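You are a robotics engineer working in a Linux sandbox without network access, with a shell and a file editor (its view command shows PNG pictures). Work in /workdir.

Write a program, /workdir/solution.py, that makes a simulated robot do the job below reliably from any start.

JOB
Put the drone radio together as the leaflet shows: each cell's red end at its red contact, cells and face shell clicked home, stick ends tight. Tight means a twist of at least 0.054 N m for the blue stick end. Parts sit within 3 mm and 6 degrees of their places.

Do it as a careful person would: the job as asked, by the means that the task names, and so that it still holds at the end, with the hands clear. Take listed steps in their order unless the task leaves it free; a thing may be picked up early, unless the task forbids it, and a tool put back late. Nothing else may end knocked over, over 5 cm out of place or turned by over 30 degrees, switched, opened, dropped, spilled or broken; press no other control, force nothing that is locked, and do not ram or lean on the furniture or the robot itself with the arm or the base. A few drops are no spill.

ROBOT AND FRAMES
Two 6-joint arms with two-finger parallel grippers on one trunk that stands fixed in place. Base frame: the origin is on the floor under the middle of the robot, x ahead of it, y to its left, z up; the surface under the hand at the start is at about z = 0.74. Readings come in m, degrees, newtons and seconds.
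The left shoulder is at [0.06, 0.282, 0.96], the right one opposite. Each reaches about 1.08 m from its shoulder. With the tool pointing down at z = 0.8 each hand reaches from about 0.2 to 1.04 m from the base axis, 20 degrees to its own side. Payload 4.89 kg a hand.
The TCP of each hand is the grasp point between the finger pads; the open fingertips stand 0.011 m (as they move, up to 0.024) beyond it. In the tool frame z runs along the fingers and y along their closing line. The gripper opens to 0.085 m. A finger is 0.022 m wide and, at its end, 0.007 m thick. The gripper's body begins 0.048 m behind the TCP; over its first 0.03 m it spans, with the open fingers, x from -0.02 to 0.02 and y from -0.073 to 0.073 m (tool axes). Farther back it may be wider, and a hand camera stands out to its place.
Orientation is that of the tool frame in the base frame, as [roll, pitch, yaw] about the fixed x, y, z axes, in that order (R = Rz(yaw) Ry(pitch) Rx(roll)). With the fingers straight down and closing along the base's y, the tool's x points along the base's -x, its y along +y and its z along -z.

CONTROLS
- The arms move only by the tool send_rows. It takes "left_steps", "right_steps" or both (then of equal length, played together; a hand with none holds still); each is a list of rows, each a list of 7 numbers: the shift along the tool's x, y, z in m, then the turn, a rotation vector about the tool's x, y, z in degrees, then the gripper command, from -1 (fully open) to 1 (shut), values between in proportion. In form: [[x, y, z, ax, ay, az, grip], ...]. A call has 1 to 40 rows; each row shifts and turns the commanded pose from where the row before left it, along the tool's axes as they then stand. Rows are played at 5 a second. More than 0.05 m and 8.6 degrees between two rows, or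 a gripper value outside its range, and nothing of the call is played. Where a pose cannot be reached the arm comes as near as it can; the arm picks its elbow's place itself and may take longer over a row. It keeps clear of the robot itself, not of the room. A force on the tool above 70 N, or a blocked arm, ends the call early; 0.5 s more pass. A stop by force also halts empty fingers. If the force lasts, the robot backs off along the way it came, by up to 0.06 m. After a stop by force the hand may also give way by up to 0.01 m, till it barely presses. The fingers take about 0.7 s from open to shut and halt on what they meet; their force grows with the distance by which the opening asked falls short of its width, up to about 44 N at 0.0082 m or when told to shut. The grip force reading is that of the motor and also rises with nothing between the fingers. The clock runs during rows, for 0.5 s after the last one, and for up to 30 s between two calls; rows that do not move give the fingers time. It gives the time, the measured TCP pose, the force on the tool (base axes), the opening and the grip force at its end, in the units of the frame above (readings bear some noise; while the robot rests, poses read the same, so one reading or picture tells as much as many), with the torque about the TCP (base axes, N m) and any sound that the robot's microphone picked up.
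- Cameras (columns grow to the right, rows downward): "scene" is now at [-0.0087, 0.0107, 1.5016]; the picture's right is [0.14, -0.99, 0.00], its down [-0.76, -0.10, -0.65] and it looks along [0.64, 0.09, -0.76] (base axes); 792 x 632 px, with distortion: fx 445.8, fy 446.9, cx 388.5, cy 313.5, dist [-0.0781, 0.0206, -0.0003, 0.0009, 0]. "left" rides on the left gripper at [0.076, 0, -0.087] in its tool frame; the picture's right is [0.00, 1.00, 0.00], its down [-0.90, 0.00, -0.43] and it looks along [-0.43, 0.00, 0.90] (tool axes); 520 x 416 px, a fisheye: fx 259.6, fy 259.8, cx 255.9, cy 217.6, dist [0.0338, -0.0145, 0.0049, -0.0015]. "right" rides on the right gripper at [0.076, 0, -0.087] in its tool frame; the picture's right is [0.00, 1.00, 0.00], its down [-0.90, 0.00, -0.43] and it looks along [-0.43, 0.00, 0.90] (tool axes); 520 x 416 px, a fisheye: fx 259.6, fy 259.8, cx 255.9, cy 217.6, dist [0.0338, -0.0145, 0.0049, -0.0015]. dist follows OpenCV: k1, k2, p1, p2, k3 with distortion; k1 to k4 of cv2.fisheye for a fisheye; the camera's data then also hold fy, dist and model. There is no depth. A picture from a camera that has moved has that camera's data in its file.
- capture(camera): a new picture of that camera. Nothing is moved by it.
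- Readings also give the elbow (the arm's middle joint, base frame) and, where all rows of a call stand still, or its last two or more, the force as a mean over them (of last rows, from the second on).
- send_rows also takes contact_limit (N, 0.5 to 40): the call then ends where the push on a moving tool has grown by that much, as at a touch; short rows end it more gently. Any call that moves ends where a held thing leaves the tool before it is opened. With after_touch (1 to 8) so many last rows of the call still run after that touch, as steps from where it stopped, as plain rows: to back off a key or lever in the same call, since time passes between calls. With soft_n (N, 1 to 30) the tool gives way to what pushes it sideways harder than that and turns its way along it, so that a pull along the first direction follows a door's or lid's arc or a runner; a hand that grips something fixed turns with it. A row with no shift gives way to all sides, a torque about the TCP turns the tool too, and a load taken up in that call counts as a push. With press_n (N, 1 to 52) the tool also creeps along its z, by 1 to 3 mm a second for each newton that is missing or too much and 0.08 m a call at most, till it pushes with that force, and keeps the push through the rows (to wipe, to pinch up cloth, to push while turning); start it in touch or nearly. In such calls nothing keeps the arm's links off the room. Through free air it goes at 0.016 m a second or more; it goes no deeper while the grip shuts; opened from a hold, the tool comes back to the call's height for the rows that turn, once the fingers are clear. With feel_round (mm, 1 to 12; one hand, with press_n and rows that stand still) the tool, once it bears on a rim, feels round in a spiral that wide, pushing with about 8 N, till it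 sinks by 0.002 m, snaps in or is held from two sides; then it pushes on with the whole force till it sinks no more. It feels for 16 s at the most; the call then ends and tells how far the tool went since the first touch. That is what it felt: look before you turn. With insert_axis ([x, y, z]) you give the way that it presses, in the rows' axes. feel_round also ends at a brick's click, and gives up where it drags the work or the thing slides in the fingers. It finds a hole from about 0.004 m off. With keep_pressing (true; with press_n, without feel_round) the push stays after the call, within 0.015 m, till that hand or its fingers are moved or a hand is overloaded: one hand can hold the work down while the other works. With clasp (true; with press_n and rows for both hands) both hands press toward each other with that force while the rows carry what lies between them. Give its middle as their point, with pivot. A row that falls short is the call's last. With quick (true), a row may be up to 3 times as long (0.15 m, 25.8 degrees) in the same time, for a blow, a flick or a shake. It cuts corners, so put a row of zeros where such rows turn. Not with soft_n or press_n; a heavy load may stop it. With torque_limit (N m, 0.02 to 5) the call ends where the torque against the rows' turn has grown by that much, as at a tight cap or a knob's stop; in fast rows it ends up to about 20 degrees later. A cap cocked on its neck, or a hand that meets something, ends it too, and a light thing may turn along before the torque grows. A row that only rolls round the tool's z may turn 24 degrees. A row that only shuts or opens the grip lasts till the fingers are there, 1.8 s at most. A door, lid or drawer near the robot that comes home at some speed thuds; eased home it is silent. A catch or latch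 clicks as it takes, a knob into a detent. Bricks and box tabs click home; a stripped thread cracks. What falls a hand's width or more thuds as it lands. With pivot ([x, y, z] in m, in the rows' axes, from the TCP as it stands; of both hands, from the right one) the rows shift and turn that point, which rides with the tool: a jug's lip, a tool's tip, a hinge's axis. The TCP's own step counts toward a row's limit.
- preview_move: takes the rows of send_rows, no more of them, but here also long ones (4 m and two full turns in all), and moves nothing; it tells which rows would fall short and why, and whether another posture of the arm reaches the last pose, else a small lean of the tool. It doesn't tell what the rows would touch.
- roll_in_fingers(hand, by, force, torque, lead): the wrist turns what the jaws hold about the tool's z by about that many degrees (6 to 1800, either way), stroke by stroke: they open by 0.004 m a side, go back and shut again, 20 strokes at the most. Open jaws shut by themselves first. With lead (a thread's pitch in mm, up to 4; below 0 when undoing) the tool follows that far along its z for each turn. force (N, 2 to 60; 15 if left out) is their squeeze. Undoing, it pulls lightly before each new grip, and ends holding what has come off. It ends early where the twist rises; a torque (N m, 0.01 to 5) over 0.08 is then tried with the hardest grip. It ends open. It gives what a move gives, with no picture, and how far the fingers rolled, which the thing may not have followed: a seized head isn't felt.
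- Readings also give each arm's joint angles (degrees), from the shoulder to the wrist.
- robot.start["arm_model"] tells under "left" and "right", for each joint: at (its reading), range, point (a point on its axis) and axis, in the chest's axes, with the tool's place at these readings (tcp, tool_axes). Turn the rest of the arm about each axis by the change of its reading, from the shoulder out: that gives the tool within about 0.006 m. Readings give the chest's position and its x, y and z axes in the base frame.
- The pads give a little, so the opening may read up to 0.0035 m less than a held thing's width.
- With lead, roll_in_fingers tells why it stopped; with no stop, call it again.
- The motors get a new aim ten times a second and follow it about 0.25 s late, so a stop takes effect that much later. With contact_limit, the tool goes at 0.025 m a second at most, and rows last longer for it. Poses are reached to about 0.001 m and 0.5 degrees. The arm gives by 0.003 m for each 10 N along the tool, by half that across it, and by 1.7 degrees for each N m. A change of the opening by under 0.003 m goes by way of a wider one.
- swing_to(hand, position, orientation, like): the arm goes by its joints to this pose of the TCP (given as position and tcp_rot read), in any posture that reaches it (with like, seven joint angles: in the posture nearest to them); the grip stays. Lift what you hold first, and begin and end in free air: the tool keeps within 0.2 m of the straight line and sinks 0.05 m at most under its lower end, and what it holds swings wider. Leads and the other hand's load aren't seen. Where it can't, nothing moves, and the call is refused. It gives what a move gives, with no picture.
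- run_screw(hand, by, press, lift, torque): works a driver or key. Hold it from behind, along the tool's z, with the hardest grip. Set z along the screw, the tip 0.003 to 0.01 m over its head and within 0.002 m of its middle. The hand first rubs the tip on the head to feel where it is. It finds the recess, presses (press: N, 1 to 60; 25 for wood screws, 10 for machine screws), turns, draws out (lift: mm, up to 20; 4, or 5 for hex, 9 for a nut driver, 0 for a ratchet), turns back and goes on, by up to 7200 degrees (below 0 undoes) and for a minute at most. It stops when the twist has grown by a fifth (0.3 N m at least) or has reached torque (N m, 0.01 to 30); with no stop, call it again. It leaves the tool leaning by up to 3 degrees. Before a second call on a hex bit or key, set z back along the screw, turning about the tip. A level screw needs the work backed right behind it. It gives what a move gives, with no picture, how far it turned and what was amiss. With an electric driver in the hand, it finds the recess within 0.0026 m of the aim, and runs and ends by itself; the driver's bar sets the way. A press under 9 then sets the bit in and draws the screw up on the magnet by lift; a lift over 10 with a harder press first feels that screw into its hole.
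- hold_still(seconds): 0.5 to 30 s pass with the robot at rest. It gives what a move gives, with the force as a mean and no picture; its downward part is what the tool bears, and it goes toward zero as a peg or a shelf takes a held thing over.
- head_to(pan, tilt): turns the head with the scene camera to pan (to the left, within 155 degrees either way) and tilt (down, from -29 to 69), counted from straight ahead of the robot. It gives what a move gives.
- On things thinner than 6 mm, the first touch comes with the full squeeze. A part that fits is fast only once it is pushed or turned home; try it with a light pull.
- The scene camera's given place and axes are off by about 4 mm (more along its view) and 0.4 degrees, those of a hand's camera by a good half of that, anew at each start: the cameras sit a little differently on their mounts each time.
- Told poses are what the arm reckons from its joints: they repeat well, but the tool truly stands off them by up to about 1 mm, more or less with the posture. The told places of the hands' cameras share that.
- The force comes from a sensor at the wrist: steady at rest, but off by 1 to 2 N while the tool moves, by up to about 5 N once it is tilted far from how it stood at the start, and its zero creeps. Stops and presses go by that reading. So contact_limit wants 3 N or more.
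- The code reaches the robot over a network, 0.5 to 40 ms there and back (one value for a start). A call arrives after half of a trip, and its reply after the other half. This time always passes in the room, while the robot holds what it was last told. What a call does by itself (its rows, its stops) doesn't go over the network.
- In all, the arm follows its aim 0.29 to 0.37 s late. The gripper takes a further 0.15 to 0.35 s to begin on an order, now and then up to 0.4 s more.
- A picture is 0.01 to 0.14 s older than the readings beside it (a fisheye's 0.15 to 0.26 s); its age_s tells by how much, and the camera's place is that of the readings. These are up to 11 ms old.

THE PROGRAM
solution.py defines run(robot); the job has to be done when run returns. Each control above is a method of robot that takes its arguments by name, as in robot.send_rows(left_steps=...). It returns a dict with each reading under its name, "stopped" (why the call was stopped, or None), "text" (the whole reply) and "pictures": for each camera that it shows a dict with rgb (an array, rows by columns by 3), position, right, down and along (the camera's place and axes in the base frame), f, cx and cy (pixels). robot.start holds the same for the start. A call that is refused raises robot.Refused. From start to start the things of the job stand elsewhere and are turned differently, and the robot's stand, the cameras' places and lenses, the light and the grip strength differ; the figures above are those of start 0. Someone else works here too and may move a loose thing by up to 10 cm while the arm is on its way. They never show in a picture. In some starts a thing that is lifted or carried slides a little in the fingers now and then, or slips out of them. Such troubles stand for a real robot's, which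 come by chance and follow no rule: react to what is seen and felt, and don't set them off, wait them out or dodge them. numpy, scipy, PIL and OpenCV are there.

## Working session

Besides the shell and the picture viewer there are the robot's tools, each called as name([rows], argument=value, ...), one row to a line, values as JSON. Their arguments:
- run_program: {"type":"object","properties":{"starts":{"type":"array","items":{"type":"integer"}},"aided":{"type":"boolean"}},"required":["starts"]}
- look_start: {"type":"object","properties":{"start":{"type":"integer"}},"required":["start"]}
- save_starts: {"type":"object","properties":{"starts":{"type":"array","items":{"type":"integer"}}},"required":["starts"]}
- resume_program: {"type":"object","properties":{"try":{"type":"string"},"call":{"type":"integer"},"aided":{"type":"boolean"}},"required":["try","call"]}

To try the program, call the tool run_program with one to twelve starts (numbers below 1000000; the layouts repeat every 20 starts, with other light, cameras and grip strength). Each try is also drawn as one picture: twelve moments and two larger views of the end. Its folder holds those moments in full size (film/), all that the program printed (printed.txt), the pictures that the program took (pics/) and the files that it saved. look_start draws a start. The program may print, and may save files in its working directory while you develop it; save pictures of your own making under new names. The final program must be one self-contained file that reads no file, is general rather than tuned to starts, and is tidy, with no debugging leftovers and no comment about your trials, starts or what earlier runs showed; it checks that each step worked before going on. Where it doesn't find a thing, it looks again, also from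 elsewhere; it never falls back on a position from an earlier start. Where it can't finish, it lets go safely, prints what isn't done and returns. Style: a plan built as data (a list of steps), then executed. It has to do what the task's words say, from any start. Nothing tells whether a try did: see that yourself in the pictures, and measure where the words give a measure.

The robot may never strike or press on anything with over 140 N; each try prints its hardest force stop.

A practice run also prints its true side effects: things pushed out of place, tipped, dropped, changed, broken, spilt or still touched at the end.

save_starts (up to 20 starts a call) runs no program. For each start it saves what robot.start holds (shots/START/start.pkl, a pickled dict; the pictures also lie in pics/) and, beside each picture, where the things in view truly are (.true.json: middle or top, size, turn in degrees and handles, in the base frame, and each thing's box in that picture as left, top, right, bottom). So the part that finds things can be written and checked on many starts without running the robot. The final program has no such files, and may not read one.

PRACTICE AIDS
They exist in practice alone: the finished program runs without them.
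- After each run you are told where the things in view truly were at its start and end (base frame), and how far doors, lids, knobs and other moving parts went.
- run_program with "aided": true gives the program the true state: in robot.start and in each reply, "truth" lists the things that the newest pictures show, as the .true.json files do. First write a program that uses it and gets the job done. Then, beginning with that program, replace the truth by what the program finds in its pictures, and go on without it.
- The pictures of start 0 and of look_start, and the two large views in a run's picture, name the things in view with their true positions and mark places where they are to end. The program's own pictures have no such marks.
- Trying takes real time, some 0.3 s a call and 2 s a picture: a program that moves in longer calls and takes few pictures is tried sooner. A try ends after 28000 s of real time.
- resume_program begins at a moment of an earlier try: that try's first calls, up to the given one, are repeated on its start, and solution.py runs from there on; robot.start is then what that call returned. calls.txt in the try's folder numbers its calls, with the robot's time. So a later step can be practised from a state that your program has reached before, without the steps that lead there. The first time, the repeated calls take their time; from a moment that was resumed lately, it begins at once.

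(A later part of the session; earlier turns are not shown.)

```bash
cd /workdir && sed -n 1060,1400p solution.py
```

```text
LOOK_HEIGHT = TABLE + 0.105
CARRY_HEIGHT = TABLE + 0.066
LOW_HEIGHT = TABLE + 0.035
ASIDE = np.array([-0.035, 0.035, 0.0])
NEARBY = 0.13
MAP_STEP = 4 * MM
MAP = np.mgrid[WORK_AREA[0][0]:WORK_AREA[1][0]:MAP_STEP, WORK_AREA[0][1]:WORK_AREA[1][1]:MAP_STEP,
               TABLE:TABLE + 1][..., 0].transpose(1, 2, 0)


def tool_at(xy, z, heading=0):
    return frame([xy[0], xy[1], z], tool_rotation(heading))


def around(xy, reach):
    return np.subtract(xy[:2], reach), np.add(xy[:2], reach)


class Bench:
    """The hands, and what they have seen: the radio, the parts in it and the loose ones."""

    def __init__(self, robot):
        self.hands = [Hand(robot, side) for side in SHOULDERS]
        self.radio = None
        self.mounted = {BACK.name: (BACK_SHELL, np.eye(4))}
        self.loose = []
        self.missed = []    # parts that a close look did not find where they were thought to be
        self.bare = None    # which points of the MAP are table with nothing but loose parts on it
        self.close_views = []
        self.shifts = itertools.cycle(SURVEY_SHIFTS)

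    @property
    def mapped(self):
        return self.bare is not None

    def radio_bodies(self):
        return [Body(model, self.radio @ place) for model, place in self.mounted.values()]

    def bodies(self, besides=None):
        return self.radio_bodies() + [body_of(part) for part in self.loose if part is not besides]

    def forget(self, part):
        self.loose = [other for other in self.loose if other is not part]

    def note(self, kind, pose):
        """Notes a loose part, in place of any of its kind that was thought to be there."""
        self.loose = [other for other in self.loose if other.kind is not kind
                      or np.linalg.norm((middle_of(*other) - middle_of(kind, pose))[:2]) > 12 * MM]
        self.loose.append(Part(kind, pose))
        return self.loose[-1]

    def hand_for(self, pose):
        for hand in self.hands:
            if hand.reaches(tool_at(pose[:3, 3], LOOK_HEIGHT + 0.07)):
                return hand
        raise Setback('it is out of reach')

    def park(self, hand):
        goal = tool_at(PARKING[hand.side], PARKING[hand.side][2])
        if apart(hand.aim, goal) > 0.02:
            hand.move(at_height(hand.aim, max(hand.aim[2, 3], SURVEY_HEIGHT)), goal, step=0.04)

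    def go(self, hand, goal, over=CARRY_HEIGHT):
        """Takes a hand to a pose, over all that lies on the table and in front of the leaflet."""
        for other in self.hands:
            if other is not hand:
                self.park(other)
        frontier = 1.0 if self.radio is None else self.radio[0, 3] + 0.07
        hand.travel(goal, over + hand.overhang(), frontier)

    def carrying_height(self, hand, goal):
        """The height at which a part clears all on its way. Low is best, in case it should fall."""
        points = np.concatenate([apply(pose, model.lattice(3)) for model, pose in self.bodies()])
        tall = points[points[:, 2] > LOW_HEIGHT - 5 * MM, None, :2]
        way = np.linspace(hand.aim[:2, 3], goal[:2, 3], 16)
        load = apply(hand.held.pose, hand.held.kind.model.lattice(2))
        berth = np.linalg.norm(load[:, :2], axis=1).max() + 0.03
        return LOW_HEIGHT if np.all(np.linalg.norm(tall - way, axis=-1) > berth) else CARRY_HEIGHT

    def look_from(self, hand, goal, over=CARRY_HEIGHT):
        self.go(hand, goal, over)
        return hand.look()

    def look_twice(self, hand, xy, height=LOOK_HEIGHT):
        """Two close views of a place."""
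        above = tool_at(xy, height)
        return [self.look_from(hand, pose) for pose in (shifted(above, ASIDE), above)]

    def survey(self):
        """Looks the whole table over, each time from other places, for the radio and the parts."""
        hand, shift = self.hands[0], next(self.shifts)
        stations = [tool_at(np.add(xy, shift), SURVEY_HEIGHT) for xy in SURVEY]
        views = [self.look_from(hand, pose) for pose in stations if hand.reaches(pose)]
        if not self.spot_radio(views, WORK_AREA, [self.mounted]) and self.radio is None:
            raise Setback('the radio is not in sight')
        self.calibrate(hand)
        self.loose = []
        for kind, count in ((FACE, 1), (GIMBALS, 2), (CELLS, 2), (ENDS, 2)):
            count -= sum(model is kind.model for model, _ in self.mounted.values())
            for pose in self.likeliest(kind, count, views) if count else []:
                self.note(kind, pose)
        self.map_table(views)

    def likeliest(self, kind, count, views):
        """Where so many parts of a kind seem to be. Places searched in vain come last."""
        found, known = [], self.bodies()
        searched = [part.pose for part in self.missed if part.kind is kind]
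        for fallen in (False, True):
            found += sightings(kind, views, WORK_AREA, known, fallen, most=10)
            ranked = best_first((rating - sum(apart(pose, old) < 0.03 for old in searched), pose)
                                for rating, pose in unexplained(kind, found, known)
                                if rating > 0.65 * kind.rating)
            if sum(merit > 0 for merit, _ in ranked) >= count:
                break
        return [pose for _, pose in ranked[:count]]

    def map_table(self, views):
        points = MAP.reshape(-1, 3)
        bare = sum(view.sees(points) * (view.shows_table(points) - 0.65) for view in views) > 0
        bare |= clearance([body_of(part) for part in self.loose], points) < 14 * MM
        self.bare = cv2.medianBlur(bare.reshape(MAP.shape[:2]).astype(np.uint8), 3)

    def free_room(self):
        """A function that tells how far places are from anything that is not bare table."""
        taken = clearance(self.bodies(), MAP.reshape(-1, 3) + UP * 8 * MM) < 8 * MM
        bare = np.pad(self.bare & ~taken.reshape(self.bare.shape), 1)
        room = cv2.distanceTransform(bare, cv2.DIST_L2, 3) * MAP_STEP

        def room_at(places):
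            cells = np.round((places - WORK_AREA[0]) / MAP_STEP).astype(int) + 1
            return room[tuple(np.moveaxis(np.clip(cells, 0, np.array(room.shape) - 1), -1, 0))]
        return room_at

    def obstructed(self, points):
        """At which points the close views show neither table nor any part, but something else."""
        corners = np.array([[[x, y, 0]] for x in (-MM, MM) for y in (-MM, MM)])
        points = (points + corners).reshape(-1, 3)
        free, strange = False, False
        for view in self.close_views:
            eye, seen, table = view.pose[:3, 3], view.sees(points), view.shows_table(points)
            free |= seen & table
            strange |= seen & ~table & (cast(self.bodies(), eye, unit(points - eye))[2] < 0)
        return (strange & ~free).reshape(4, -1).all(axis=0)

    def spot_radio(self, views, area, builds):
        """Searches an area for the radio, in any of the given builds. Tells whether it is there."""
        fits = []
        for parts in builds:
            kind, rise = (FACE, parts[FACE.name][1][2, 3]) if FACE.name in parts else (BACK, 0)
            spots = [(score, pose, view) for view in views
                     for score, pose in spot(kind, view, area, floor=TABLE + rise)[:2]]
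            fits += [fit(parts.values(), at_height(pose, TABLE), [view], ON_TABLE)
                     for _, pose, view in best_first(spots)[:6]]
        return self.adopt(max(fits, key=lambda result: result.quality, default=Fit(None)))

    def measure_radio(self, views, parts, others=()):
        """Brings the radio's pose up to date. Tells whether it is still about where it was."""
        return self.adopt(fit(parts.values(), self.radio, views, ON_TABLE, others))

    def adopt(self, result):
        good = result.quality > 0.45
        if good:
            self.radio = result.pose
        return good

    def find_radio(self, hand, builds, seat):
        """Two close views of a seat in which the radio has been measured; none if it is lost."""
        self.calibrate(hand)
        for _ in range(2):
            place = self.radio[:3, 3]
            views = self.look_twice(hand, (self.radio @ seat)[:3, 3])
            if any(self.measure_radio(views, parts) for parts in builds):
                return views
            views += self.look_twice(hand, place - [0.04, 0, 0], SURVEY_HEIGHT - 0.04)
            if not self.spot_radio(views, around(place, NEARBY), builds):
                break
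        return []

    def calibrate(self, hand):
        """Learns from views of the radio how a hand's camera sits on its mount."""
        if hand.calibrated:
            return
        above = self.radio[:3, 3]
        if hand.camera.hue is None:
            self.look_from(hand, tool_at(above - [0.12, 0.15, 0], SURVEY_HEIGHT))
        stations = [tool_at(above + ASIDE, LOOK_HEIGHT + 0.03)]
        stations += [tool_at(above, LOOK_HEIGHT + 0.01, heading) for heading in (-80, 80, 0)]
        views = [self.look_from(hand, pose) for pose in stations]
        self.spot_radio(views[-1:], around(above, NEARBY), [self.mounted])
        result = fit(self.mounted.values(), self.radio, views, ON_TABLE, calibrate=hand.camera,
                     reaches=(9, 9, 7, 5, 4, 3, 2, 2, 2))
        if result.quality < 0.68:
            hand.camera.correction = np.zeros(6)
            raise Setback('the views of the radio do not agree')
        self.radio, hand.calibrated = result.pose, True

    def look_along(self, hand, pose):
        """A view of one end of a lying stick end, from as low as what stands around it allows."""
        middle, heading = middle_of(ENDS, pose), bearing(pose[:3, 2] * np.copysign(1, pose[0, 2]))
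        for lean, back in ((-30, 0), (-15, 0.03), (0, 0.06)):
            rotation = tool_rotation(heading) @ turn('y', lean)
            tool = frame(middle, rotation) @ frame([back, 0, -0.095])
            sight = np.linspace((tool @ CAMERA_MOUNT)[:3, 3], middle, 40)[:-3]
            if hand.reaches(tool) and clearance(self.bodies(), sight).min() > 6 * MM:
                break
        return self.look_from(hand, tool)

    def way_round(self, hand, pose, views):
        """Tells the ends of a stick end apart."""
        if abs(pose[2, 2]) > 0.95:
            rotation = turn('x', 0 if pose[2, 2] > 0 else 180)
            pose, freedom = centred(STICK_END, rotation, middle_of(ENDS, pose)), ENDS.freedom
        else:
            views, freedom = views + [self.look_along(hand, pose)], ANYHOW
        pose = rate(ENDS, pose, views, self.bodies(), freedom)[1]
        return rate(ENDS, hole_first(pose, views), views, self.bodies(), freedom)[1]

    def sight(self, hand, part):
        """Finds and measures a loose part from close by, also if it was moved or has fallen."""
        self.forget(part)
        kind, xy, known = part.kind, middle_of(*part), self.bodies()
        for height in (LOOK_HEIGHT, LOOK_HEIGHT + 0.06):
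            views = self.close_views = self.look_twice(hand, xy, height)
            found = sightings(kind, views, around(xy, NEARBY), known)
            if not found or found[0][0] < 1.35 * kind.rating:
                found += sightings(kind, views, around(xy, NEARBY), known, fallen=True)
                below = resting(kind.model, part.pose[:3, :3], xy)
                guesses = [part.pose, *guesses_after_fall(kind, below, views[::-1], known)]
                found += [rate(kind, guess, views, known, ANYHOW, fallen=True) for guess in guesses]
            rating, pose = (unexplained(kind, found, known) or [(0, part.pose)])[0]
            close = np.linalg.norm((middle_of(kind, pose) - xy)[:2]) < 0.03
            if rating > kind.rating and (close or height > LOOK_HEIGHT):
                return self.note(kind, self.way_round(hand, pose, views) if kind is ENDS else pose)
            if rating > 0.6 * kind.rating:
                xy = middle_of(kind, pose)
        self.loose = [other for other in self.loose if other.kind is not kind]
        self.missed.append(part)
        raise Setback(f'the {kind.name} is not where it was')


# ---------------------------------------------------------------------------------------------
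# The job
# ---------------------------------------------------------------------------------------------

ATTEMPTS = 20
TOUCH = 4               # N
SNUG = 0.05             # N m
TIGHT = 0.054           # N m
THREAD_PITCH = 0.7      # mm
THREAD_LENGTH = 2.5 * MM
ROLLING_GAP = 26 * MM

Grasp = namedtuple('Grasp', 'tool width opening slack')


def fingertips(grasp):
    tip = fingertip_depth(grasp.opening)
    return apply(grasp.tool, [[0, side * grasp.opening / 2, tip] for side in (1, -1)])


def sweep(grasp):
    """Points that the fingertips pass as they come down and close."""
    across = np.linspace(grasp.width / 2 + 2 * MM, grasp.opening / 2 + 7 * MM, 5)
    along, tip = np.linspace(-11, 11, 5) * MM, fingertip_depth(grasp.opening)
    return apply(grasp.tool, list(itertools.product(along, [*across, *-across], [tip])))


def awkwardness(tool):
    """The price of turning the hand's camera away from the robot."""
    return (heading_of(tool) / 90) ** 2


def is_near(pose, seat, across, upward, degrees):
    return (apart(pose, seat) < across and pose[2, 3] - seat[2, 3] < upward
            and angle_between(pose[:3, 2], seat[:3, 2]) < degrees)


class Job(Bench):
    """Carries out the steps of the plan."""

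    def __init__(self, robot):
        super().__init__(robot)
        self.refused = robot.Refused
        self.blocked = []   # pairs of places at which the fingertips have failed to take a part
        self.attempt = 0    # how many attempts at the present step have failed

    def next_of(self, steps):
        """The next step. Of twin seats the farther is filled first, to keep the way clear."""
        kind, action = steps[0].kind, steps[0].action
        twins = [step for step in steps[:2] if step.kind is kind and step.action is action]
        poses = [part.pose for part in self.loose if part.kind is kind]
        ways = [sum(apart(self.radio @ step.seat, pose) for pose in poses) for step in twins]
        return twins[np.argmax(ways)]

    def carry_out(self, step):
        """Attempts a step until it has worked. Tells whether it has."""
        for self.attempt in range(ATTEMPTS):
            try:
                self.free_hands()
                step.action(self, step)
                return True
            except (Setback, self.refused) as setback:
                print(f'{title(step)}: {setback}')
        return False

    def free_hands(self):
        """Leaves both hands empty, open and above the work."""
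        for hand in self.hands:
            if hand.held:
                self.set_down(hand)
            if hand.lost:
                self.note(*hand.lost)
                hand.lost = None
            if hand.grip > -1:
                self.let_go(hand)

    def let_go(self, hand):
        """Opens the fingers a little, draws them back and opens them fully."""
        if hand.pinching:
            hand.open(hand.gap + 8 * MM)
        clear = hand.aim @ frame(-UP * 0.03)
        hand.move(clear, at_height(clear, max(clear[2, 3], LOOK_HEIGHT)))
        hand.open(OPEN)

    def release(self, hand):
        """Lets go of the held part, which counts as loose until it is seen in its seat."""
        self.note(hand.held.kind, hand.pose @ hand.held.pose)
        self.let_go(hand)

    # Taking a part

    def choose_grasp(self, hand, part, seat):
        """The best way to take a part, given the room around it and the way it is to be mounted."""
        kind, pose = part
        others = [body for body in self.bodies(besides=part) if apart(body.pose, pose) < 0.3]
        far_back = ramp(pose[0, 3] - self.radio[0, 3], -0.1, 0.05)
        lowest, best = np.inf, None
        for price, tool in sorted(pinches(part), key=lambda pair: pair[0]):
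            price += far_back * max(0, -tool[0, 2]) * 20 + (0.2 + far_back) * awkwardness(tool)
            if price > lowest or not all(map(hand.reaches, (tool, shifted(tool, UP * 0.08)))):
                continue
```

```bash
cd /workdir && sed -n 1400,1700p solution.py
```

```text
                continue
            held = Part(kind, inverse(tool) @ pose)
            price += awkwardness(setting(held, seat)) if self.suits(hand, held, seat) else 5
            width = width_of(held)
            over_table = max(0, TABLE + 1.5 * MM - apply(tool, gripper_points(width))[:, 2].min())
            slack = max(0, kind.slack - over_table)
            for rise, play in itertools.product((0, 0.5, 1), (kind.play, 5 * MM)):
                total = price + 4 * rise + 2 * (play < kind.play)
                if total < lowest:
                    raised = shifted(tool, UP * over_table) @ frame(-UP * rise * slack)
                    grasp = Grasp(raised, width, width + play, (1 - rise) * slack)
                    total += self.crowding(grasp, others)
                    if total < lowest:
                        lowest, best = total, grasp
        if best is None:
            raise Setback(f'the {kind.name} cannot be taken as it lies')
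        return best

    def crowding(self, grasp, others):
        """The price of a grasp's coming near to other things, or to one that has failed."""
        points = apply(grasp.tool, gripper_points(grasp.opening))
        room = clearance(others, points[points[:, 2] < CARRY_HEIGHT]).min()
        tips = fingertips(grasp)
        gaps = [min(np.linalg.norm(tips - pair[::order], axis=1).max() for order in (1, -1))
                for pair in self.blocked]
        return (30 * ramp(room, 2 * MM, -2 * MM) + 15 * ramp(np.array(gaps), 12 * MM, 2 * MM).sum()
                + 20 * min(self.attempt, 3) * np.sqrt(self.obstructed(sweep(grasp)).mean()))

    def suits(self, hand, held, seat):
        """Whether a part can be mounted as it is held."""
        tool = setting(held, seat)
        fingers = apply(tool, gripper_points(width_of(held) + 6 * MM))
        return (hand.reaches(tool) and np.linalg.norm(lean_of(tool)) < 15
                and clearance(self.radio_bodies(), fingers[fingers[:, 2] < CARRY_HEIGHT]).min() > 0)

    def pick(self, hand, part, seat):
        kind, grasp = part.kind, self.choose_grasp(hand, part, seat)
        view = self.look_from(hand, grasp.tool @ frame(-UP * 0.065))
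        others = self.bodies(besides=part)
        rating, pose = rate(kind, part.pose, [view], others, (2, 2, 0.1, 0.1, 0.1, 2))
        if rating < 0.6 * kind.rating:
            pose = part.pose
            if overlap(kind, pose, [view], others) < 0.35:
                raise Setback(f'the {kind.name} has been moved')
        tool = pose @ inverse(part.pose) @ grasp.tool
        hand.open(grasp.opening)
        hand.move(tool @ frame(-UP * 0.05))
        if not hand.feel(tool, TOUCH, step=5 * MM):
            if np.linalg.norm((tool - hand.pose)[:3, 3]) > grasp.slack + MM:
                self.blocked.append(fingertips(grasp))
                raise Setback('the fingers met something')
            hand.move(hand.aim @ frame(-UP * 1.5 * MM))
        hand.shut()
        if not -4 * MM < hand.gap - grasp.width < 2 * MM:
            self.blocked.append(fingertips(grasp))
            raise Setback(f'the fingers missed the {kind.name}')
        in_tool = inverse(hand.pose) @ pose
        hand.held = Part(kind, shifted(in_tool, [0, -apply(in_tool, UP * kind.pinch)[1], 0]))
        self.forget(part)

    def weigh_up(self, hand, view):
        """Measures how the held part sits in the fingers, where it may have slid."""
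        kind, in_tool = hand.held
        pinch = frame(apply(in_tool, UP * kind.pinch))
        best, pose = 0, None
        for down, across, tilt in itertools.product((0, 4, 8), (0, 5, -5), (0, 10, -10)):
            slide = frame(np.array([across, 0, down]) * MM, turn('y', tilt))
            guess = hand.pose @ pinch @ slide @ inverse(pinch) @ in_tool
            rating, found = rate(kind, guess, [view], self.bodies(), IN_FINGERS, hand.pose[:3, :3])
            if rating > best:
                best, pose = rating, found
            if best > 1.2 * kind.rating:
                break
        if best < 0.7 * kind.rating:
            raise Setback(f'the {kind.name} has slid out of true')
        hand.held = Part(kind, inverse(hand.pose) @ pose)
        return Body(kind.model, pose)

    # Setting a part down

    def set_down(self, hand):
        """Puts the held part on bare table, the right way up as far as the hand can lean."""
        for tool in self.landings(hand):
            self.go(hand, shifted(tool, UP * 0.025), CARRY_HEIGHT + 0.015)
            hand.feel(shifted(tool, -UP * 8 * MM), TOUCH)
            if hand.pose[2, 3] < tool[2, 3] + 8 * MM:
                break
        self.release(hand)

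    def landings(self, hand):
        """Poses of the tool at which the held part can be set down, best first."""
        kind, in_tool = hand.held
        lean = righting(hand.held)[0]
        points = np.r_[apply(in_tool, kind.model.lattice()), gripper_points(hand.gap + kind.play)]
        places = MAP[::3, ::3].reshape(-1, 3)
        places = places[places[:, 0] < self.radio[0, 3] + 0.02]
        room = self.free_room()
        rated = []
        for heading in (-120, -90, -60, 60, 90) if abs(lean) > 20 else (-90, -45, 0, 45, 90):
            rotation = tool_rotation(heading) @ turn('y', lean)
            offsets = points @ rotation.T
            rise = -offsets[:, 2].min()
            low = offsets[offsets[:, 2] + rise < 0.045, :2]
            low = np.unique(np.round(low / MAP_STEP), axis=0) * MAP_STEP
            merit = np.minimum(room(places[:, None, :2] + low).min(1), 0.03)
            merit += np.minimum(room(places[:, :2]), 0.06) / 2
            merit -= 0.03 * np.linalg.norm(places - hand.aim[:3, 3], axis=1)
            rated += [(merit[i], frame(places[i] + UP * rise, rotation))
                      for i in np.argsort(-merit)[:300]]
        tools = []
        for _, tool in best_first(rated):
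            stretch = hand.posture(tool_at(tool[:3, 3], LOOK_HEIGHT)).stretch
            handy = hand.reaches(tool) and 0.3 < stretch < 0.68
            if handy and len(tools) < 3 and all(apart(tool, other) > 0.06 for other in tools):
                tools.append(tool)
        return tools

    # The steps

    def mount(self, step):
        """Takes a part and puts it in its place. One that is nearly there is first pushed on."""
        if self.attempt and self.mapped and self.is_seated(step, self.hand_for(self.radio)):
            return
        if not any(part.kind is step.kind for part in self.loose):
            self.survey()
        parts = [part for part in self.loose if part.kind is step.kind]
        if not parts:
            raise Setback(f'no loose {step.kind.name} is in sight')
        part = min(parts, key=lambda part: apart(part.pose, self.radio @ step.seat))
        hand = self.hand_for(part.pose)
        self.calibrate(hand)
        part, seat = self.sight(hand, part), self.radio @ step.seat
        self.pick(hand, part, seat)
        if not (step.clicks and self.attempt % 3 and is_near(part.pose, seat, 6 * MM, 8 * MM, 10)):
            self.bring(hand, step)
        self.insert(hand, step)
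        if not self.is_seated(step, hand):
            raise Setback('it is not home')

    def bring(self, hand, step):
        """Carries the held part to just above its seat, measuring both on the way down."""
        tool, radio = self.setting_for(hand, step), self.radio
        hides_radio = step.kind is FACE
        if hides_radio:
            tool = shifted(tool, -np.copysign(0.14, tool[0, 1]) * tool[:3, 1])
        over = self.carrying_height(hand, tool)
        view = self.look_from(hand, at_height(tool, over + hand.overhang()), over)
        self.take_stock(hand, view, radio_shows=True)
        if hides_radio and apart(radio, self.radio) < 2 * MM:
            self.radio = radio
        tool = shifted(self.setting_for(hand, step), UP * step.lead_in)
        view = self.look_from(hand, tool, self.carrying_height(hand, tool))
        self.take_stock(hand, view, radio_shows=not hides_radio)
        hand.held = Part(step.kind, shifted(hand.held.pose, [-step.kind.loom, 0, 0]))

    def setting_for(self, hand, step):
        if not self.suits(hand, hand.held, self.radio @ step.seat):
            raise Setback(f'the {step.kind.name} has to be taken afresh')
        return setting(hand.held, self.radio @ step.seat)

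    def take_stock(self, hand, view, radio_shows):
        held = self.weigh_up(hand, view)
        if radio_shows and not self.measure_radio([view], self.mounted, [held]):
            raise Setback('the radio has been moved')

    def insert(self, hand, step):
        """Pushes the held part home, feeling for the way in if it bears on a rim."""
        tool = self.setting_for(hand, step)
        hand.sounds = ''
        hand.move(at_height(tool, min(hand.aim[2, 3], tool[2, 3] + step.lead_in - 2 * MM)))
        hand.feel(shifted(tool, -UP * 8 * MM), step.push)
        for search in ({}, {'feel_round': 3}):
            if hand.pose[2, 3] - tool[2, 3] > 2.5 * MM and 'snap' not in hand.sounds:
                hand.send([STILL] * 5, press_n=max(step.push, 8), **search)
        if step.clicks and 'snap' not in hand.sounds:
            hand.feel(shifted(hand.aim, -UP * 12 * MM), 1.6 * step.push)
        self.release(hand)

    def is_seated(self, step, hand):
        """Looks at the radio and tells whether the part of a step is in its place."""
        kind = step.kind
        before = {name: part for name, part in self.mounted.items() if name != step.name}
        after = {**before, step.name: (kind.model, step.seat)}
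        views = self.find_radio(hand, [after, before], step.seat)
        self.mounted = before
        if not views:
            return False
        seat = self.radio @ step.seat
        rating, pose = rate(kind, seat, views, self.radio_bodies(), (3, 3, 5, 4, 4, 4))
        if rating < kind.rating:
            return False
        part = self.note(kind, pose)
        if is_near(pose, seat, 2.8 * MM, step.leeway, 6):
            self.forget(part)
            self.mounted = after
        return self.mounted is after

    def tighten(self, step):
        """Screws a stick end down and proves the twist that it bears."""
        if self.attempt:
            self.mount(step)
        kind, seat = step.kind, self.radio @ step.seat
        home = replace(step, seat=shifted(step.seat, -UP * THREAD_LENGTH), leeway=1.8 * MM)
        grip = apply(seat, UP * (kind.pinch - kind.depth + fingertip_depth(0) - THREAD_LENGTH))
        hand, tool = self.hand_for(seat), tool_at(grip, grip[2])
        self.go(hand, shifted(tool, UP * 0.03))
        hand.open(ROLLING_GAP)
        for _ in range(6):
            if not hand.feel(tool, TOUCH, step=5 * MM):
                raise Setback('the fingers met something')
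            reply = hand.call('roll_in_fingers', resync=True, hand=hand.side, by=720,
                              lead=THREAD_PITCH, force=15, torque=SNUG)
            hand.open(ROLLING_GAP)
            hand.move(shifted(tool, UP * 2 * MM))
            if 'twist' in reply['text'] and self.bears_twist(hand, tool):
                self.let_go(hand)
                if not self.is_seated(home, hand):
                    raise Setback('it is stiff but not down')
                return
        raise Setback('it does not come tight')

    def bears_twist(self, hand, tool):
        """Turns a stick end on in small steps, with the hardest grip. Tells whether it is tight.

        It stops when the torque is well above what is asked for; a weak grip slips sooner.
        """
        hand.move(shifted(tool, UP * MM))
        zero, twists = np.mean([hand.twist(2.5) for _ in range(8)]), [0, 0]
        hand.shut()
        hand.feel(shifted(hand.aim, -UP * 3 * MM), TOUCH)
        while len(twists) < 15 and np.mean(twists[-3:]) < 1.4 * TIGHT:
            twists.append(hand.twist(2.5) - zero)
        hand.open(ROLLING_GAP)
        return len(twists) < 15 or np.mean(twists[-10:]) >= TIGHT


# ---------------------------------------------------------------------------------------------
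# The plan
# ---------------------------------------------------------------------------------------------

@dataclass(eq=False)
class Step:
    """What is to be done with a part. Right and left are those of someone who holds the radio."""
    action: callable
    name: str
    seat: np.ndarray    # the part's place in the back shell
    kind: Kind
    leeway: float       # by how much it may seem to stand above that place
    lead_in: float      # the height over it at which the part is still clear of everything
    push: float         # N, to put it there
    clicks: bool = False


def seat_at(x, y, z, rotation=np.eye(3)):
    """A pose in the back shell, in millimetres."""
    return frame(np.array([x, y, z]) * MM, rotation)


IN_BAY = dict(kind=CELLS, leeway=2 * MM, lead_in=18 * MM, push=12, clicks=True)
IN_POCKET = dict(kind=GIMBALS, leeway=3 * MM, lead_in=14 * MM, push=8)
ON_SHELL = dict(kind=FACE, leeway=1.5 * MM, lead_in=24 * MM, push=12, clicks=True)
ON_STICK = dict(kind=ENDS, leeway=3.5 * MM, lead_in=11 * MM, push=5)
RED_END_RIGHT = turn('y', 90)

PLAN = [
    Step(Job.mount, 'right cell', seat_at(40, -31, 17, RED_END_RIGHT), **IN_BAY),
    Step(Job.mount, 'left cell', seat_at(-40, -31, 17, RED_END_RIGHT), **IN_BAY),
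    Step(Job.mount, 'right gimbal', seat_at(48, 22, 4.5), **IN_POCKET),
    Step(Job.mount, 'left gimbal', seat_at(-48, 22, 4.5), **IN_POCKET),
    Step(Job.mount, 'face shell', seat_at(0, 0, 14.2), **ON_SHELL),
    Step(Job.mount, 'right stick end', seat_at(48, 22, 43.5), **ON_STICK),
    Step(Job.tighten, 'right stick end', seat_at(48, 22, 43.5), **ON_STICK),
    Step(Job.mount, 'left stick end', seat_at(-48, 22, 43.5), **ON_STICK),
    Step(Job.tighten, 'left stick end', seat_at(-48, 22, 43.5), **ON_STICK),
]


def title(step):
    return f'{step.action.__name__} the {step.name}'


def run(robot):
    job = Job(robot)
    undone = list(PLAN)
    while undone and job.carry_out(step := job.next_of(undone)):
        undone.remove(step)
    try:
        job.free_hands()
        for hand in job.hands:
            job.park(hand)
    except (Setback, robot.Refused) as setback:
        print(f'The hands could not be drawn clear: {setback}')
    print('Not done: ' + ', '.join(map(title, undone)) if undone else 'The radio is together.')
```

run_program(starts=[500,501,502,503,504,505,506,507,508,509])

```text
start 500: the program ran to its end; ended at 692 s after 264 calls; force stops 0; side effects: none; picture: runs/036_start500/film.png
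truly, at the start (base frame, m): radio back shell middle [0.662, 0.094, 0.751], turned -177.0 degrees; stick gimbal middle [0.682, -0.222, 0.762], turned 78.0 degrees; stick gimbal middle [0.704, -0.019, 0.762], turned -87.0 degrees; lithium cell middle [0.517, 0.072, 0.757], turned 82.0 degrees; lithium cell middle [0.596, -0.032, 0.749], turned -73.0 degrees; radio face shell middle [0.624, 0.272, 0.757], turned -5.0 degrees; blue stick end middle [0.664, -0.076, 0.749], turned -37.0 degrees; blue stick end middle [0.742, -0.082, 0.749], turned -132.0 degrees; peg block middle [0.67, -0.135, 0.747], turned -90.0 degrees; red plug middle [0.62, -0.272, 0.746], turned -180.0 degrees; green plug middle [0.51, -0.28, 0.746], turned -180.0 degrees; blue plug middle [0.565, -0.317, 0.746], turned -180.0 degrees; yellow plug middle [0.675, -0.33, 0.746], turned -180.0 degrees; cell rest middle [0.509, 0.021, 0.749], turned -98.0 degrees; purple spacer middle [0.688, 0.511, 0.763], turned -90.0 degrees; purple spacer middle [0.638, 0.511, 0.763], turned -90.0 degrees
truly, at the end (base frame, m): radio back shell middle [0.662, 0.094, 0.751], turned -178.0 degrees; stick gimbal middle [0.71, 0.084, 0.766], turned 91.0 degrees; stick gimbal middle [0.614, 0.081, 0.766], turned -89.0 degrees; radio face shell middle [0.661, 0.104, 0.771], turned -178.0 degrees; blue stick end middle [0.614, 0.081, 0.79], turned -31.0 degrees; blue stick end middle [0.71, 0.084, 0.79], turned -125.0 degrees; purple spacer middle [0.588, 0.511, 0.763], turned -90.0 degrees; brass thumb nut middle [0.588, 0.559, 0.753], turned -90.0 degrees; orange motor arm middle [0.583, 0.674, 0.757], turned -90.0 degrees; purple spacer middle [0.638, 0.511, 0.763], turned -90.0 degrees; brass thumb nut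 middle [0.638, 0.559, 0.753], turned -90.0 degrees; green plug middle [0.51, -0.28, 0.746], turned -180.0 degrees; blue plug middle [0.565, -0.317, 0.746], turned -180.0 degrees
The radio is together.

start 501: the program ran to its end; ended at 636 s after 251 calls; force stops 0; side effects: none; picture: runs/036_start501/film.png
truly, at the start (base frame, m): radio back shell middle [0.617, 0.103, 0.751], turned -93.0 degrees; stick gimbal middle [0.452, -0.012, 0.762], turned 36.0 degrees; stick gimbal middle [0.58, -0.025, 0.762], turned 177.0 degrees; lithium cell middle [0.419, 0.191, 0.749], turned 88.0 degrees; lithium cell middle [0.435, 0.073, 0.751], turned -170.0 degrees; radio face shell middle [0.59, 0.363, 0.757], turned 148.0 degrees; blue stick end middle [0.735, 0.158, 0.749], turned -25.0 degrees; blue stick end middle [0.689, -0.105, 0.749], turned 179.0 degrees; peg block middle [0.62, -0.085, 0.747], turned -90.0 degrees; red plug middle [0.57, -0.222, 0.746], turned 180.0 degrees; purple spacer middle [0.638, 0.561, 0.763], turned -90.0 degrees; purple spacer middle [0.588, 0.561, 0.763], turned -90.0 degrees; purple spacer middle [0.688, 0.561, 0.763], turned -90.0 degrees; purple spacer middle [0.538, 0.561, 0.763], turned -90.0 degrees; yellow plug middle [0.625, -0.28, 0.746], turned 180.0 degrees; blue plug middle [0.515, -0.267, 0.746], turned 180.0 degrees
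truly, at the end (base frame, m): radio back shell middle [0.617, 0.102, 0.751], turned -94.0 degrees; stick gimbal middle [0.625, 0.054, 0.766], turned -5.0 degrees; stick gimbal middle [0.632, 0.149, 0.766], turned 175.0 degrees; radio face shell middle [0.607, 0.103, 0.771], turned -94.0 degrees; blue stick end middle [0.625, 0.054, 0.79], turned -23.0 degrees; blue stick end middle [0.632, 0.149, 0.79], turned 174.0 degrees; purple spacer middle [0.538, 0.561, 0.763], turned -90.0 degrees; brass thumb nut middle [0.538, 0.609, 0.753], turned -90.0 degrees; purple spacer middle [0.588, 0.561, 0.763], turned -90.0 degrees; brass thumb nut middle [0.588, 0.609, 0.753], turned -90.0 degrees; orange motor arm middle [0.533, 0.724, 0.757], turned -90.0 degrees; purple spacer middle [0.638, 0.561, 0.763], turned -90.0 degrees; brass thumb nut middle [0.638, 0.609, 0.753], turned -90.0 degrees; peg board middle [0.638, 0.585, 0.747], turned -90.0 degrees
The radio is together.

start 502: the program ran to its end; ended at 698 s after 265 calls; force stops 0; side effects: none; picture: runs/036_start502/film.png
truly, at the start (base frame, m): radio back shell middle [0.668, 0.097, 0.751], turned -104.0 degrees; stick gimbal middle [0.517, -0.169, 0.762], turned 140.0 degrees; stick gimbal middle [0.54, -0.022, 0.762], turned 74.0 degrees; lithium cell middle [0.495, 0.238, 0.751], turned 177.0 degrees; lithium cell middle [0.478, -0.013, 0.749], turned 87.0 degrees; radio face shell middle [0.631, 0.301, 0.757], turned -2.0 degrees; blue stick end middle [0.607, -0.213, 0.749], turned 62.0 degrees; blue stick end middle [0.782, -0.136, 0.749], turned 36.0 degrees; red plug middle [0.57, -0.222, 0.746], turned 180.0 degrees; blue plug middle [0.515, -0.267, 0.746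], turned 180.0 degrees; yellow plug middle [0.625, -0.28, 0.746], turned 180.0 degrees; green plug middle [0.46, -0.23, 0.746], turned 180.0 degrees; cell rest middle [0.475, 0.178, 0.749], turned -71.0 degrees; peg block middle [0.62, -0.085, 0.747], turned -90.0 degrees; radio leaflet middle [0.893, 0.152, 0.873], turned -96.0 degrees
truly, at the end (base frame, m): radio back shell middle [0.668, 0.095, 0.751], turned -105.0 degrees; stick gimbal middle [0.666, 0.045, 0.766], turned 164.0 degrees; stick gimbal middle [0.692, 0.138, 0.766], turned 74.0 degrees; radio face shell middle [0.658, 0.097, 0.771], turned -105.0 degrees; blue stick end middle [0.692, 0.138, 0.79], turned 62.0 degrees; blue stick end middle [0.666, 0.045, 0.79], turned 41.0 degrees; purple spacer middle [0.538, 0.561, 0.763], turned -90.0 degrees; brass thumb nut middle [0.538, 0.609, 0.753], turned -90.0 degrees; purple spacer middle [0.588, 0.561, 0.763], turned -90.0 degrees; brass thumb nut middle [0.588, 0.609, 0.753], turned -90.0 degrees; orange motor arm middle [0.533, 0.724, 0.757], turned -90.0 degrees; purple spacer middle [0.638, 0.561, 0.763], turned -90.0 degrees; brass thumb nut middle [0.638, 0.609, 0.753], turned -90.0 degrees; peg board middle [0.638, 0.585, 0.747], turned -90.0 degrees; silver motor arm middle [0.598, 0.724, 0.757], turned -90.0 degrees
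The radio is together.

start 503: the program ran to its end; ended at 740 s after 290 calls; force stops 0; side effects: none; picture: runs/036_start503/film.png
truly, at the start (base frame, m): radio back shell middle [0.701, 0.036, 0.751], turned -65.0 degrees; stick gimbal middle [0.557, -0.155, 0.762], turned -48.0 degrees; stick gimbal middle [0.863, -0.214, 0.762], turned 35.0 degrees; lithium cell middle [0.53, 0.243, 0.749], turned 16.0 degrees; lithium cell middle [0.509, -0.026, 0.751], turned -14.0 degrees; radio face shell middle [0.717, 0.283, 0.757], turned -73.0 degrees; blue stick end middle [0.669, -0.137, 0.749], turned 3.0 degrees; blue stick end middle [0.735, -0.121, 0.749], turned -105.0 degrees; yellow plug middle [0.675, -0.38, 0.746], turned 180.0 degrees; red plug middle [0.62, -0.322, 0.746], turned 180.0 degrees; blue plug middle [0.565, -0.367, 0.746], turned 180.0 degrees; green plug middle [0.51, -0.33, 0.746], turned 180.0 degrees; peg block middle [0.67, -0.185, 0.747], turned -90.0 degrees; cell rest middle [0.536, 0.019, 0.749], turned -86.0 degrees; wiring chart middle [0.99, -0.55, 0.923], turned -90.0 degrees; radio leaflet middle [0.937, 0.06, 0.873], turned -88.0 degrees
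truly, at the end (base frame, m): radio back shell middle [0.745, 0.096, 0.751], turned -80.0 degrees; stick gimbal middle [0.747, 0.145, 0.766], turned -81.0 degrees; stick gimbal middle [0.765, 0.051, 0.766], turned 9.0 degrees; radio face shell middle [0.735, 0.094, 0.771], turned -80.0 degrees; blue stick end middle [0.747, 0.145, 0.79], turned 4.0 degrees; blue stick end middle [0.765, 0.051, 0.79], turned -103.0 degrees; purple spacer middle [0.588, 0.461, 0.763], turned -90.0 degrees; brass thumb nut middle [0.588, 0.509, 0.753], turned -90.0 degrees; orange motor arm middle [0.583, 0.624, 0.757], turned -90.0 degrees; green plug middle [0.51, -0.33, 0.746], turned 180.0 degrees; blue plug middle [0.565, -0.367, 0.746], turned 180.0 degrees; purple spacer middle [0.638, 0.461, 0.763], turned -90.0 degrees; brass thumb nut middle [0.638, 0.509, 0.753], turned -90.0 degrees
mount the left gimbal: the radio has been moved
The radio is together.

start 504: the program ran to its end; ended at 642 s after 254 calls; force stops 0; side effects: none; picture: runs/036_start504/film.png
truly, at the start (base frame, m): radio back shell middle [0.723, 0.15, 0.751], turned -67.0 degrees; stick gimbal middle [0.588, 0.033, 0.762], turned -93.0 degrees; stick gimbal middle [0.726, -0.14, 0.762], turned 170.0 degrees; lithium cell middle [0.522, 0.398, 0.749], turned -94.0 degrees; lithium cell middle [0.512, 0.125, 0.751], turned -7.0 degrees; radio face shell middle [0.667, 0.379, 0.757], turned -118.0 degrees; blue stick end middle [0.537, -0.071, 0.749], turned -32.0 degrees; blue stick end middle [0.707, -0.01, 0.749], turned -124.0 degrees; cell rest middle [0.563, 0.171, 0.749], turned -108.0 degrees; red plug middle [0.62, -0.172, 0.746], turned 180.0 degrees;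 yellow plug middle [0.675, -0.23, 0.746], turned 180.0 degrees; blue plug middle [0.565, -0.217, 0.746], turned 180.0 degrees; green plug middle [0.51, -0.18, 0.746], turned 180.0 degrees; peg block middle [0.67, -0.035, 0.747], turned -90.0 degrees; purple spacer middle [0.588, 0.611, 0.763], turned -90.0 degrees; purple spacer middle [0.638, 0.611, 0.763], turned -90.0 degrees
truly, at the end (base frame, m): radio back shell middle [0.723, 0.151, 0.751], turned -64.0 degrees; stick gimbal middle [0.713, 0.199, 0.766], turned -65.0 degrees; stick gimbal middle [0.755, 0.113, 0.766], turned -155.0 degrees; radio face shell middle [0.714, 0.146, 0.771], turned -64.0 degrees; blue stick end middle [0.713, 0.199, 0.79], turned -33.0 degrees; blue stick end middle [0.755, 0.113, 0.79], turned -127.0 degrees; purple spacer middle [0.588, 0.611, 0.763], turned -90.0 degrees; brass thumb nut middle [0.588, 0.659, 0.753], turned -90.0 degrees; purple spacer middle [0.638, 0.611, 0.763], turned -90.0 degrees
The radio is together.

start 505: the program ran to its end; ended at 626 s after 250 calls; force stops 0; side effects: none; picture: runs/036_start505/film.png
truly, at the start (base frame, m): radio back shell middle [0.624, 0.055, 0.751], turned -117.0 degrees; stick gimbal middle [0.694, -0.179, 0.762], turned -12.0 degrees; stick gimbal middle [0.476, -0.161, 0.762], turned 177.0 degrees; lithium cell middle [0.412, 0.26, 0.749], turned 176.0 degrees; lithium cell middle [0.466, -0.059, 0.749], turned -57.0 degrees; radio face shell middle [0.578, 0.359, 0.757], turned 101.0 degrees; blue stick end middle [0.589, -0.154, 0.759], turned 63.0 degrees; blue stick end middle [0.674, -0.125, 0.749], turned 30.0 degrees; yellow plug middle [0.575, -0.33, 0.746], turned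 180.0 degrees; red plug middle [0.52, -0.272, 0.746], turned 180.0 degrees; radio leaflet middle [0.865, 0.072, 0.873], turned -85.0 degrees; peg block middle [0.554, -0.148, 0.747], turned -83.0 degrees; blue plug middle [0.465, -0.317, 0.746], turned 180.0 degrees; green plug middle [0.41, -0.28, 0.746], turned 180.0 degrees; wiring chart middle [0.89, -0.5, 0.923], turned -90.0 degrees; purple spacer middle [0.638, 0.511, 0.763], turned -90.0 degrees
truly, at the end (base frame, m): radio back shell middle [0.625, 0.054, 0.751], turned -118.0 degrees; stick gimbal middle [0.657, 0.091, 0.766], turned -29.0 degrees; stick gimbal middle [0.613, 0.006, 0.766], turned 151.0 degrees; radio face shell middle [0.616, 0.059, 0.771], turned -118.0 degrees; blue stick end middle [0.657, 0.091, 0.79], turned 68.0 degrees; blue stick end middle [0.613, 0.006, 0.79], turned 31.0 degrees; purple spacer middle [0.488, 0.511, 0.763], turned -90.0 degrees; brass thumb nut middle [0.488, 0.559, 0.753], turned -90.0 degrees; purple spacer middle [0.538, 0.511, 0.763], turned -90.0 degrees; brass thumb nut middle [0.538, 0.559, 0.753], turned -90.0 degrees; orange motor arm middle [0.483, 0.674, 0.757], turned -90.0 degrees; purple spacer middle [0.588, 0.511, 0.763], turned -90.0 degrees; brass thumb nut middle [0.588, 0.559, 0.753], turned -90.0 degrees; silver motor arm middle [0.548, 0.674, 0.757], turned -90.0 degrees; blue plug middle [0.465, -0.317, 0.746], turned 180.0 degrees; peg board middle [0.588, 0.535, 0.747], turned -90.0 degrees
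The radio is together.

start 506: the program ran to its end; ended at 624 s after 249 calls; force stops 0; side effects: none; picture: runs/036_start506/film.png
truly, at the start (base frame, m): radio back shell middle [0.729, 0.092, 0.751], turned 8.0 degrees; stick gimbal middle [0.547, -0.089, 0.762], turned -13.0 degrees; stick gimbal middle [0.759, -0.032, 0.762], turned -179.0 degrees; lithium cell middle [0.561, 0.2, 0.749], turned -48.0 degrees; lithium cell middle [0.548, -0.008, 0.757], turned -90.0 degrees; radio face shell middle [0.748, 0.368, 0.757], turned 76.0 degrees; blue stick end middle [0.647, -0.058, 0.749], turned -101.0 degrees; blue stick end middle [0.617, -0.136, 0.749], turned -79.0 degrees; green plug middle [0.56, -0.28, 0.746], turned 180.0 degrees; blue plug middle [0.615, -0.317, 0.746], turned 180.0 degrees; red plug middle [0.67, -0.272, 0.746], turned 180.0 degrees; peg block middle [0.72, -0.135, 0.747], turned -90.0 degrees; purple spacer middle [0.638, 0.511, 0.763], turned -90.0 degrees; purple spacer middle [0.688, 0.511, 0.763], turned -90.0 degrees; cell rest middle [0.547, 0.044, 0.749], turned -90.0 degrees; yellow plug middle [0.725, -0.33, 0.746], turned 180.0 degrees
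truly, at the end (base frame, m): radio back shell middle [0.728, 0.092, 0.751], turned 8.0 degrees; stick gimbal middle [0.679, 0.097, 0.766], turned 7.0 degrees; stick gimbal middle [0.774, 0.11, 0.766], turned -173.0 degrees; radio face shell middle [0.73, 0.081, 0.771], turned 8.0 degrees; blue stick end middle [0.774, 0.11, 0.79], turned -103.0 degrees; blue stick end middle [0.679, 0.097, 0.79], turned -81.0 degrees; purple spacer middle [0.638, 0.511, 0.763], turned -90.0 degrees; brass thumb nut middle [0.638, 0.559, 0.753], turned -90.0 degrees
The radio is together.

start 507: the program ran to its end; ended at 642 s after 256 calls; force stops 0; side effects: none; picture: runs/036_start507/film.png
truly, at the start (base frame, m): radio back shell middle [0.579, 0.168, 0.751], turned -94.0 degrees; stick gimbal middle [0.425, -0.01, 0.762], turned -31.0 degrees; stick gimbal middle [0.42, -0.157, 0.762], turned 13.0 degrees; lithium cell middle [0.423, 0.291, 0.749], turned -89.0 degrees; lithium cell middle [0.414, 0.066, 0.751], turned -177.0 degrees; radio face shell middle [0.599, 0.419, 0.757], turned 79.0 degrees; blue stick end middle [0.537, 0.051, 0.749], turned -145.0 degrees; blue stick end middle [0.538, -0.045, 0.749], turned 34.0 degrees; yellow plug middle [0.575, -0.28, 0.746], turned 180.0 degrees; red plug middle [0.52, -0.222, 0.746], turned 180.0 degrees; peg block middle [0.57, -0.085, 0.747], turned -90.0 degrees; blue plug middle [0.465, -0.267, 0.746], turned 180.0 degrees; wiring chart middle [0.89, -0.45, 0.923], turned -90.0 degrees; green plug middle [0.41, -0.23, 0.746], turned 180.0 degrees; cell rest middle [0.455, 0.125, 0.749], turned -93.0 degrees; radio leaflet middle [0.83, 0.102, 0.873], turned -90.0 degrees
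truly, at the end (base frame, m): radio back shell middle [0.582, 0.169, 0.751], turned -95.0 degrees; stick gimbal middle [0.597, 0.216, 0.766], turned -6.0 degrees; stick gimbal middle [0.589, 0.12, 0.766], turned -6.0 degrees; radio face shell middle [0.571, 0.17, 0.771], turned -95.0 degrees; blue stick end middle [0.589, 0.12, 0.79], turned -146.0 degrees; blue stick end middle [0.597, 0.216, 0.79], turned 31.0 degrees; purple spacer middle [0.488, 0.561, 0.763], turned -90.0 degrees; brass thumb nut middle [0.488, 0.609, 0.753], turned -90.0 degrees; purple spacer middle [0.538, 0.561, 0.763], turned -90.0 degrees; brass thumb nut middle [0.538, 0.609, 0.753], turned -90.0 degrees; orange motor arm middle [0.483, 0.724, 0.757], turned -90.0 degrees; purple spacer middle [0.588, 0.561, 0.763], turned -90.0 degrees; brass thumb nut middle [0.588, 0.609, 0.753], turned -90.0 degrees; peg board middle [0.588, 0.585, 0.747], turned -90.0 degrees; silver motor arm middle [0.548, 0.724, 0.757], turned -90.0 degrees; purple spacer middle [0.638, 0.561, 0.763], turned -90.0 degrees
The radio is together.

start 508: the program ran to its end; ended at 660 s after 250 calls; force stops 0; side effects: none; picture: runs/036_start508/film.png
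truly, at the start (base frame, m): radio back shell middle [0.612, 0.104, 0.751], turned -85.0 degrees; stick gimbal middle [0.612, -0.203, 0.762], turned -30.0 degrees; stick gimbal middle [0.506, -0.195, 0.762], turned -74.0 degrees; lithium cell middle [0.455, 0.085, 0.757], turned 72.0 degrees; lithium cell middle [0.46, -0.038, 0.749], turned 79.0 degrees; radio face shell middle [0.542, 0.372, 0.757], turned -122.0 degrees; blue stick end middle [0.641, -0.055, 0.749], turned -178.0 degrees; blue stick end middle [0.584, -0.088, 0.749], turned 169.0 degrees; yellow plug middle [0.575, -0.33, 0.746], turned 180.0 degrees; radio leaflet middle [0.843, 0.081, 0.873], turned -102.0 degrees; red plug middle [0.52, -0.272, 0.746], turned 180.0 degrees; peg block middle [0.57, -0.135, 0.747], turned -90.0 degrees; blue plug middle [0.465, -0.317, 0.746], turned 180.0 degrees; green plug middle [0.41, -0.28, 0.746], turned 180.0 degrees; wiring chart middle [0.89, -0.5, 0.923], turned -90.0 degrees; purple spacer middle [0.638, 0.511, 0.763], turned -90.0 degrees
truly, at the end (base frame, m): radio back shell middle [0.613, 0.103, 0.751], turned -86.0 degrees; stick gimbal middle [0.621, 0.151, 0.766], turned 3.0 degrees; stick gimbal middle [0.627, 0.056, 0.766], turned -87.0 degrees; radio face shell middle [0.602, 0.102, 0.771], turned -86.0 degrees; blue stick end middle [0.627, 0.056, 0.79], turned -169.0 degrees; blue stick end middle [0.621, 0.151, 0.79], turned 173.0 degrees; purple spacer middle [0.488, 0.511, 0.763], turned -90.0 degrees; brass thumb nut middle [0.488, 0.559, 0.753], turned -90.0 degrees; purple spacer middle [0.538, 0.511, 0.763], turned -90.0 degrees; brass thumb nut middle [0.538, 0.559, 0.753], turned -90.0 degrees; orange motor arm middle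 [0.483, 0.674, 0.757], turned -90.0 degrees; purple spacer middle [0.588, 0.511, 0.763], turned -90.0 degrees; brass thumb nut middle [0.588, 0.559, 0.753], turned -90.0 degrees; silver motor arm middle [0.548, 0.674, 0.757], turned -90.0 degrees; blue plug middle [0.465, -0.317, 0.746], turned 180.0 degrees; peg board middle [0.588, 0.535, 0.747], turned -90.0 degrees
The radio is together.

start 509: the program ran to its end; ended at 650 s after 249 calls; force stops 0; side effects: none; picture: runs/036_start509/film.png
truly, at the start (base frame, m): radio back shell middle [0.617, 0.132, 0.751], turned -101.0 degrees; stick gimbal middle [0.623, -0.135, 0.762], turned -160.0 degrees; stick gimbal middle [0.721, -0.018, 0.762], turned 99.0 degrees; lithium cell middle [0.449, 0.224, 0.751], turned 41.0 degrees; lithium cell middle [0.467, -0.001, 0.749], turned -151.0 degrees; radio face shell middle [0.601, 0.395, 0.757], turned 123.0 degrees; blue stick end middle [0.629, 0.005, 0.749], turned 174.0 degrees; blue stick end middle [0.668, -0.076, 0.749], turned 21.0 degrees; cell rest middle [0.485, 0.18, 0.749], turned -90.0 degrees; red plug middle [0.57, -0.172, 0.746], turned 180.0 degrees; blue plug middle [0.515, -0.217, 0.746], turned 180.0 degrees; green plug middle [0.46, -0.18, 0.746], turned 180.0 degrees; yellow plug middle [0.625, -0.23, 0.746], turned 180.0 degrees; peg block middle [0.62, -0.035, 0.747], turned -90.0 degrees; radio leaflet middle [0.907, 0.104, 0.873], turned -90.0 degrees; purple spacer middle [0.538, 0.611, 0.763], turned -90.0 degrees
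truly, at the end (base frame, m): radio back shell middle [0.618, 0.132, 0.751], turned -102.0 degrees; stick gimbal middle [0.619, 0.083, 0.766], turned 167.0 degrees; stick gimbal middle [0.639, 0.177, 0.766], turned 77.0 degrees; radio face shell middle [0.607, 0.134, 0.771], turned -102.0 degrees; blue stick end middle [0.619, 0.083, 0.79], turned -179.0 degrees; blue stick end middle [0.639, 0.177, 0.79], turned 26.0 degrees; purple spacer middle [0.538, 0.611, 0.763], turned -90.0 degrees; brass thumb nut middle [0.538, 0.659, 0.753], turned -90.0 degrees; purple spacer middle [0.588, 0.611, 0.763], turned -90.0 degrees; brass thumb nut middle [0.588, 0.659, 0.753], turned -90.0 degrees; purple spacer middle [0.638, 0.611, 0.763], turned -90.0 degrees; orange motor arm middle [0.533, 0.774, 0.757], turned -90.0 degrees
The radio is together.
```

```bash
cd /workdir && ls runs/036_start500/ runs/036_start500/pics | head -40; ls runs/036_start500/pics | wc -l; cat lg.py | head -40; cat runs/036_start500/pics/$(ls runs/036_start500/pics | grep json | sed -n 20p)
```

```text
runs/036_start500/:
calls.txt
film
film.png
pics
printed.txt
solution.py

runs/036_start500/pics:
000_left.json
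000_left.png
000_right.json
000_right.png
000_scene.json
000_scene.png
004_left.json
004_left.png
006_left.json
006_left.png
009_left.json
009_left.png
011_left.json
011_left.png
014_left.json
014_left.png
016_left.json
016_left.png
019_left.json
019_left.png
021_left.json
021_left.png
024_left.json
024_left.png
026_left.json
026_left.png
029_left.json
029_left.png
031_left.json
031_left.png
034_left.json
146
from dv import *
import glob
def loadrun(n):
    d=glob.glob(f'/workdir/runs/{n}*')[-1]
    st,L=pickle.load(open(d+'/log.pkl','rb')); gap={'left':0.085,'right':0.085}; P={}
    for i,(name,k,r) in enumerate(L,1):
        for h in gap: gap[h]=r.get(h+'_finger_gap',gap[h])
        if name=='capture':
            p=dict(r['pictures'][k['camera']]); p['rgb']=cv2.imdecode(np.frombuffer(p['rgb'],np.uint8),1); P[i]=(p,gap.get(k['camera']),k['camera'],r.get('truth'))
    return L,P
def vw(e,cam):
    p,gap,side=e[:3]; v=View(p,cam,[Body(gripper_model(gap),camera_pose(p)@inverse(CAMERA_MOUNT))]); v.tool=camera_pose(p)@inverse(CAMERA_MOUNT); return v
def sheet(ims,name,cols=2):
    from PIL import Image
    h=max(i.shape[0] for i in ims); w=max(i.shape[1] for i in ims); rows=-(-len(ims)//cols); S=np.zeros((rows*h,cols*w,3),np.uint8)
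    for k,i in enumerate(ims): S[k//cols*h:k//cols*h+i.shape[0],k%cols*w:k%cols*w+i.shape[1]]=i
    Image.fromarray(S).save('/workdir/v/'+name+'.png')
I=np.eye(4)
def prep(n,guess,first=8):
    L,P=loadrun(n); ids=sorted(P); cam=Camera(); V={i:vw(P[i],cam) for i in ids if P[i][2]=='left'}
    R=frame((guess[0],guess[1],TABLE),turn('z',guess[2])); C=[V[i] for i in ids[first:first+4]]
    f=fit([(BACK_SHELL,I)],R,C,ON_TABLE,calibrate=cam,reaches=(9,9,7,5,4,3,2,2,2))
    return L,P,V,cam,f.pose
{"position": [0.5433, 0.1295, 0.8794], "right": [-0.0501, 0.9987, 0.0022], "down": [0.8999, 0.0442, 0.4338], "along": [0.4332, 0.0237, -0.901], "f": 259.6, "cx": 255.9, "cy": 217.6, "fy": 259.8, "dist": [0.0338, -0.0145, 0.0049, -0.0015], "model": "fisheye", "age_s": 0.209}
```

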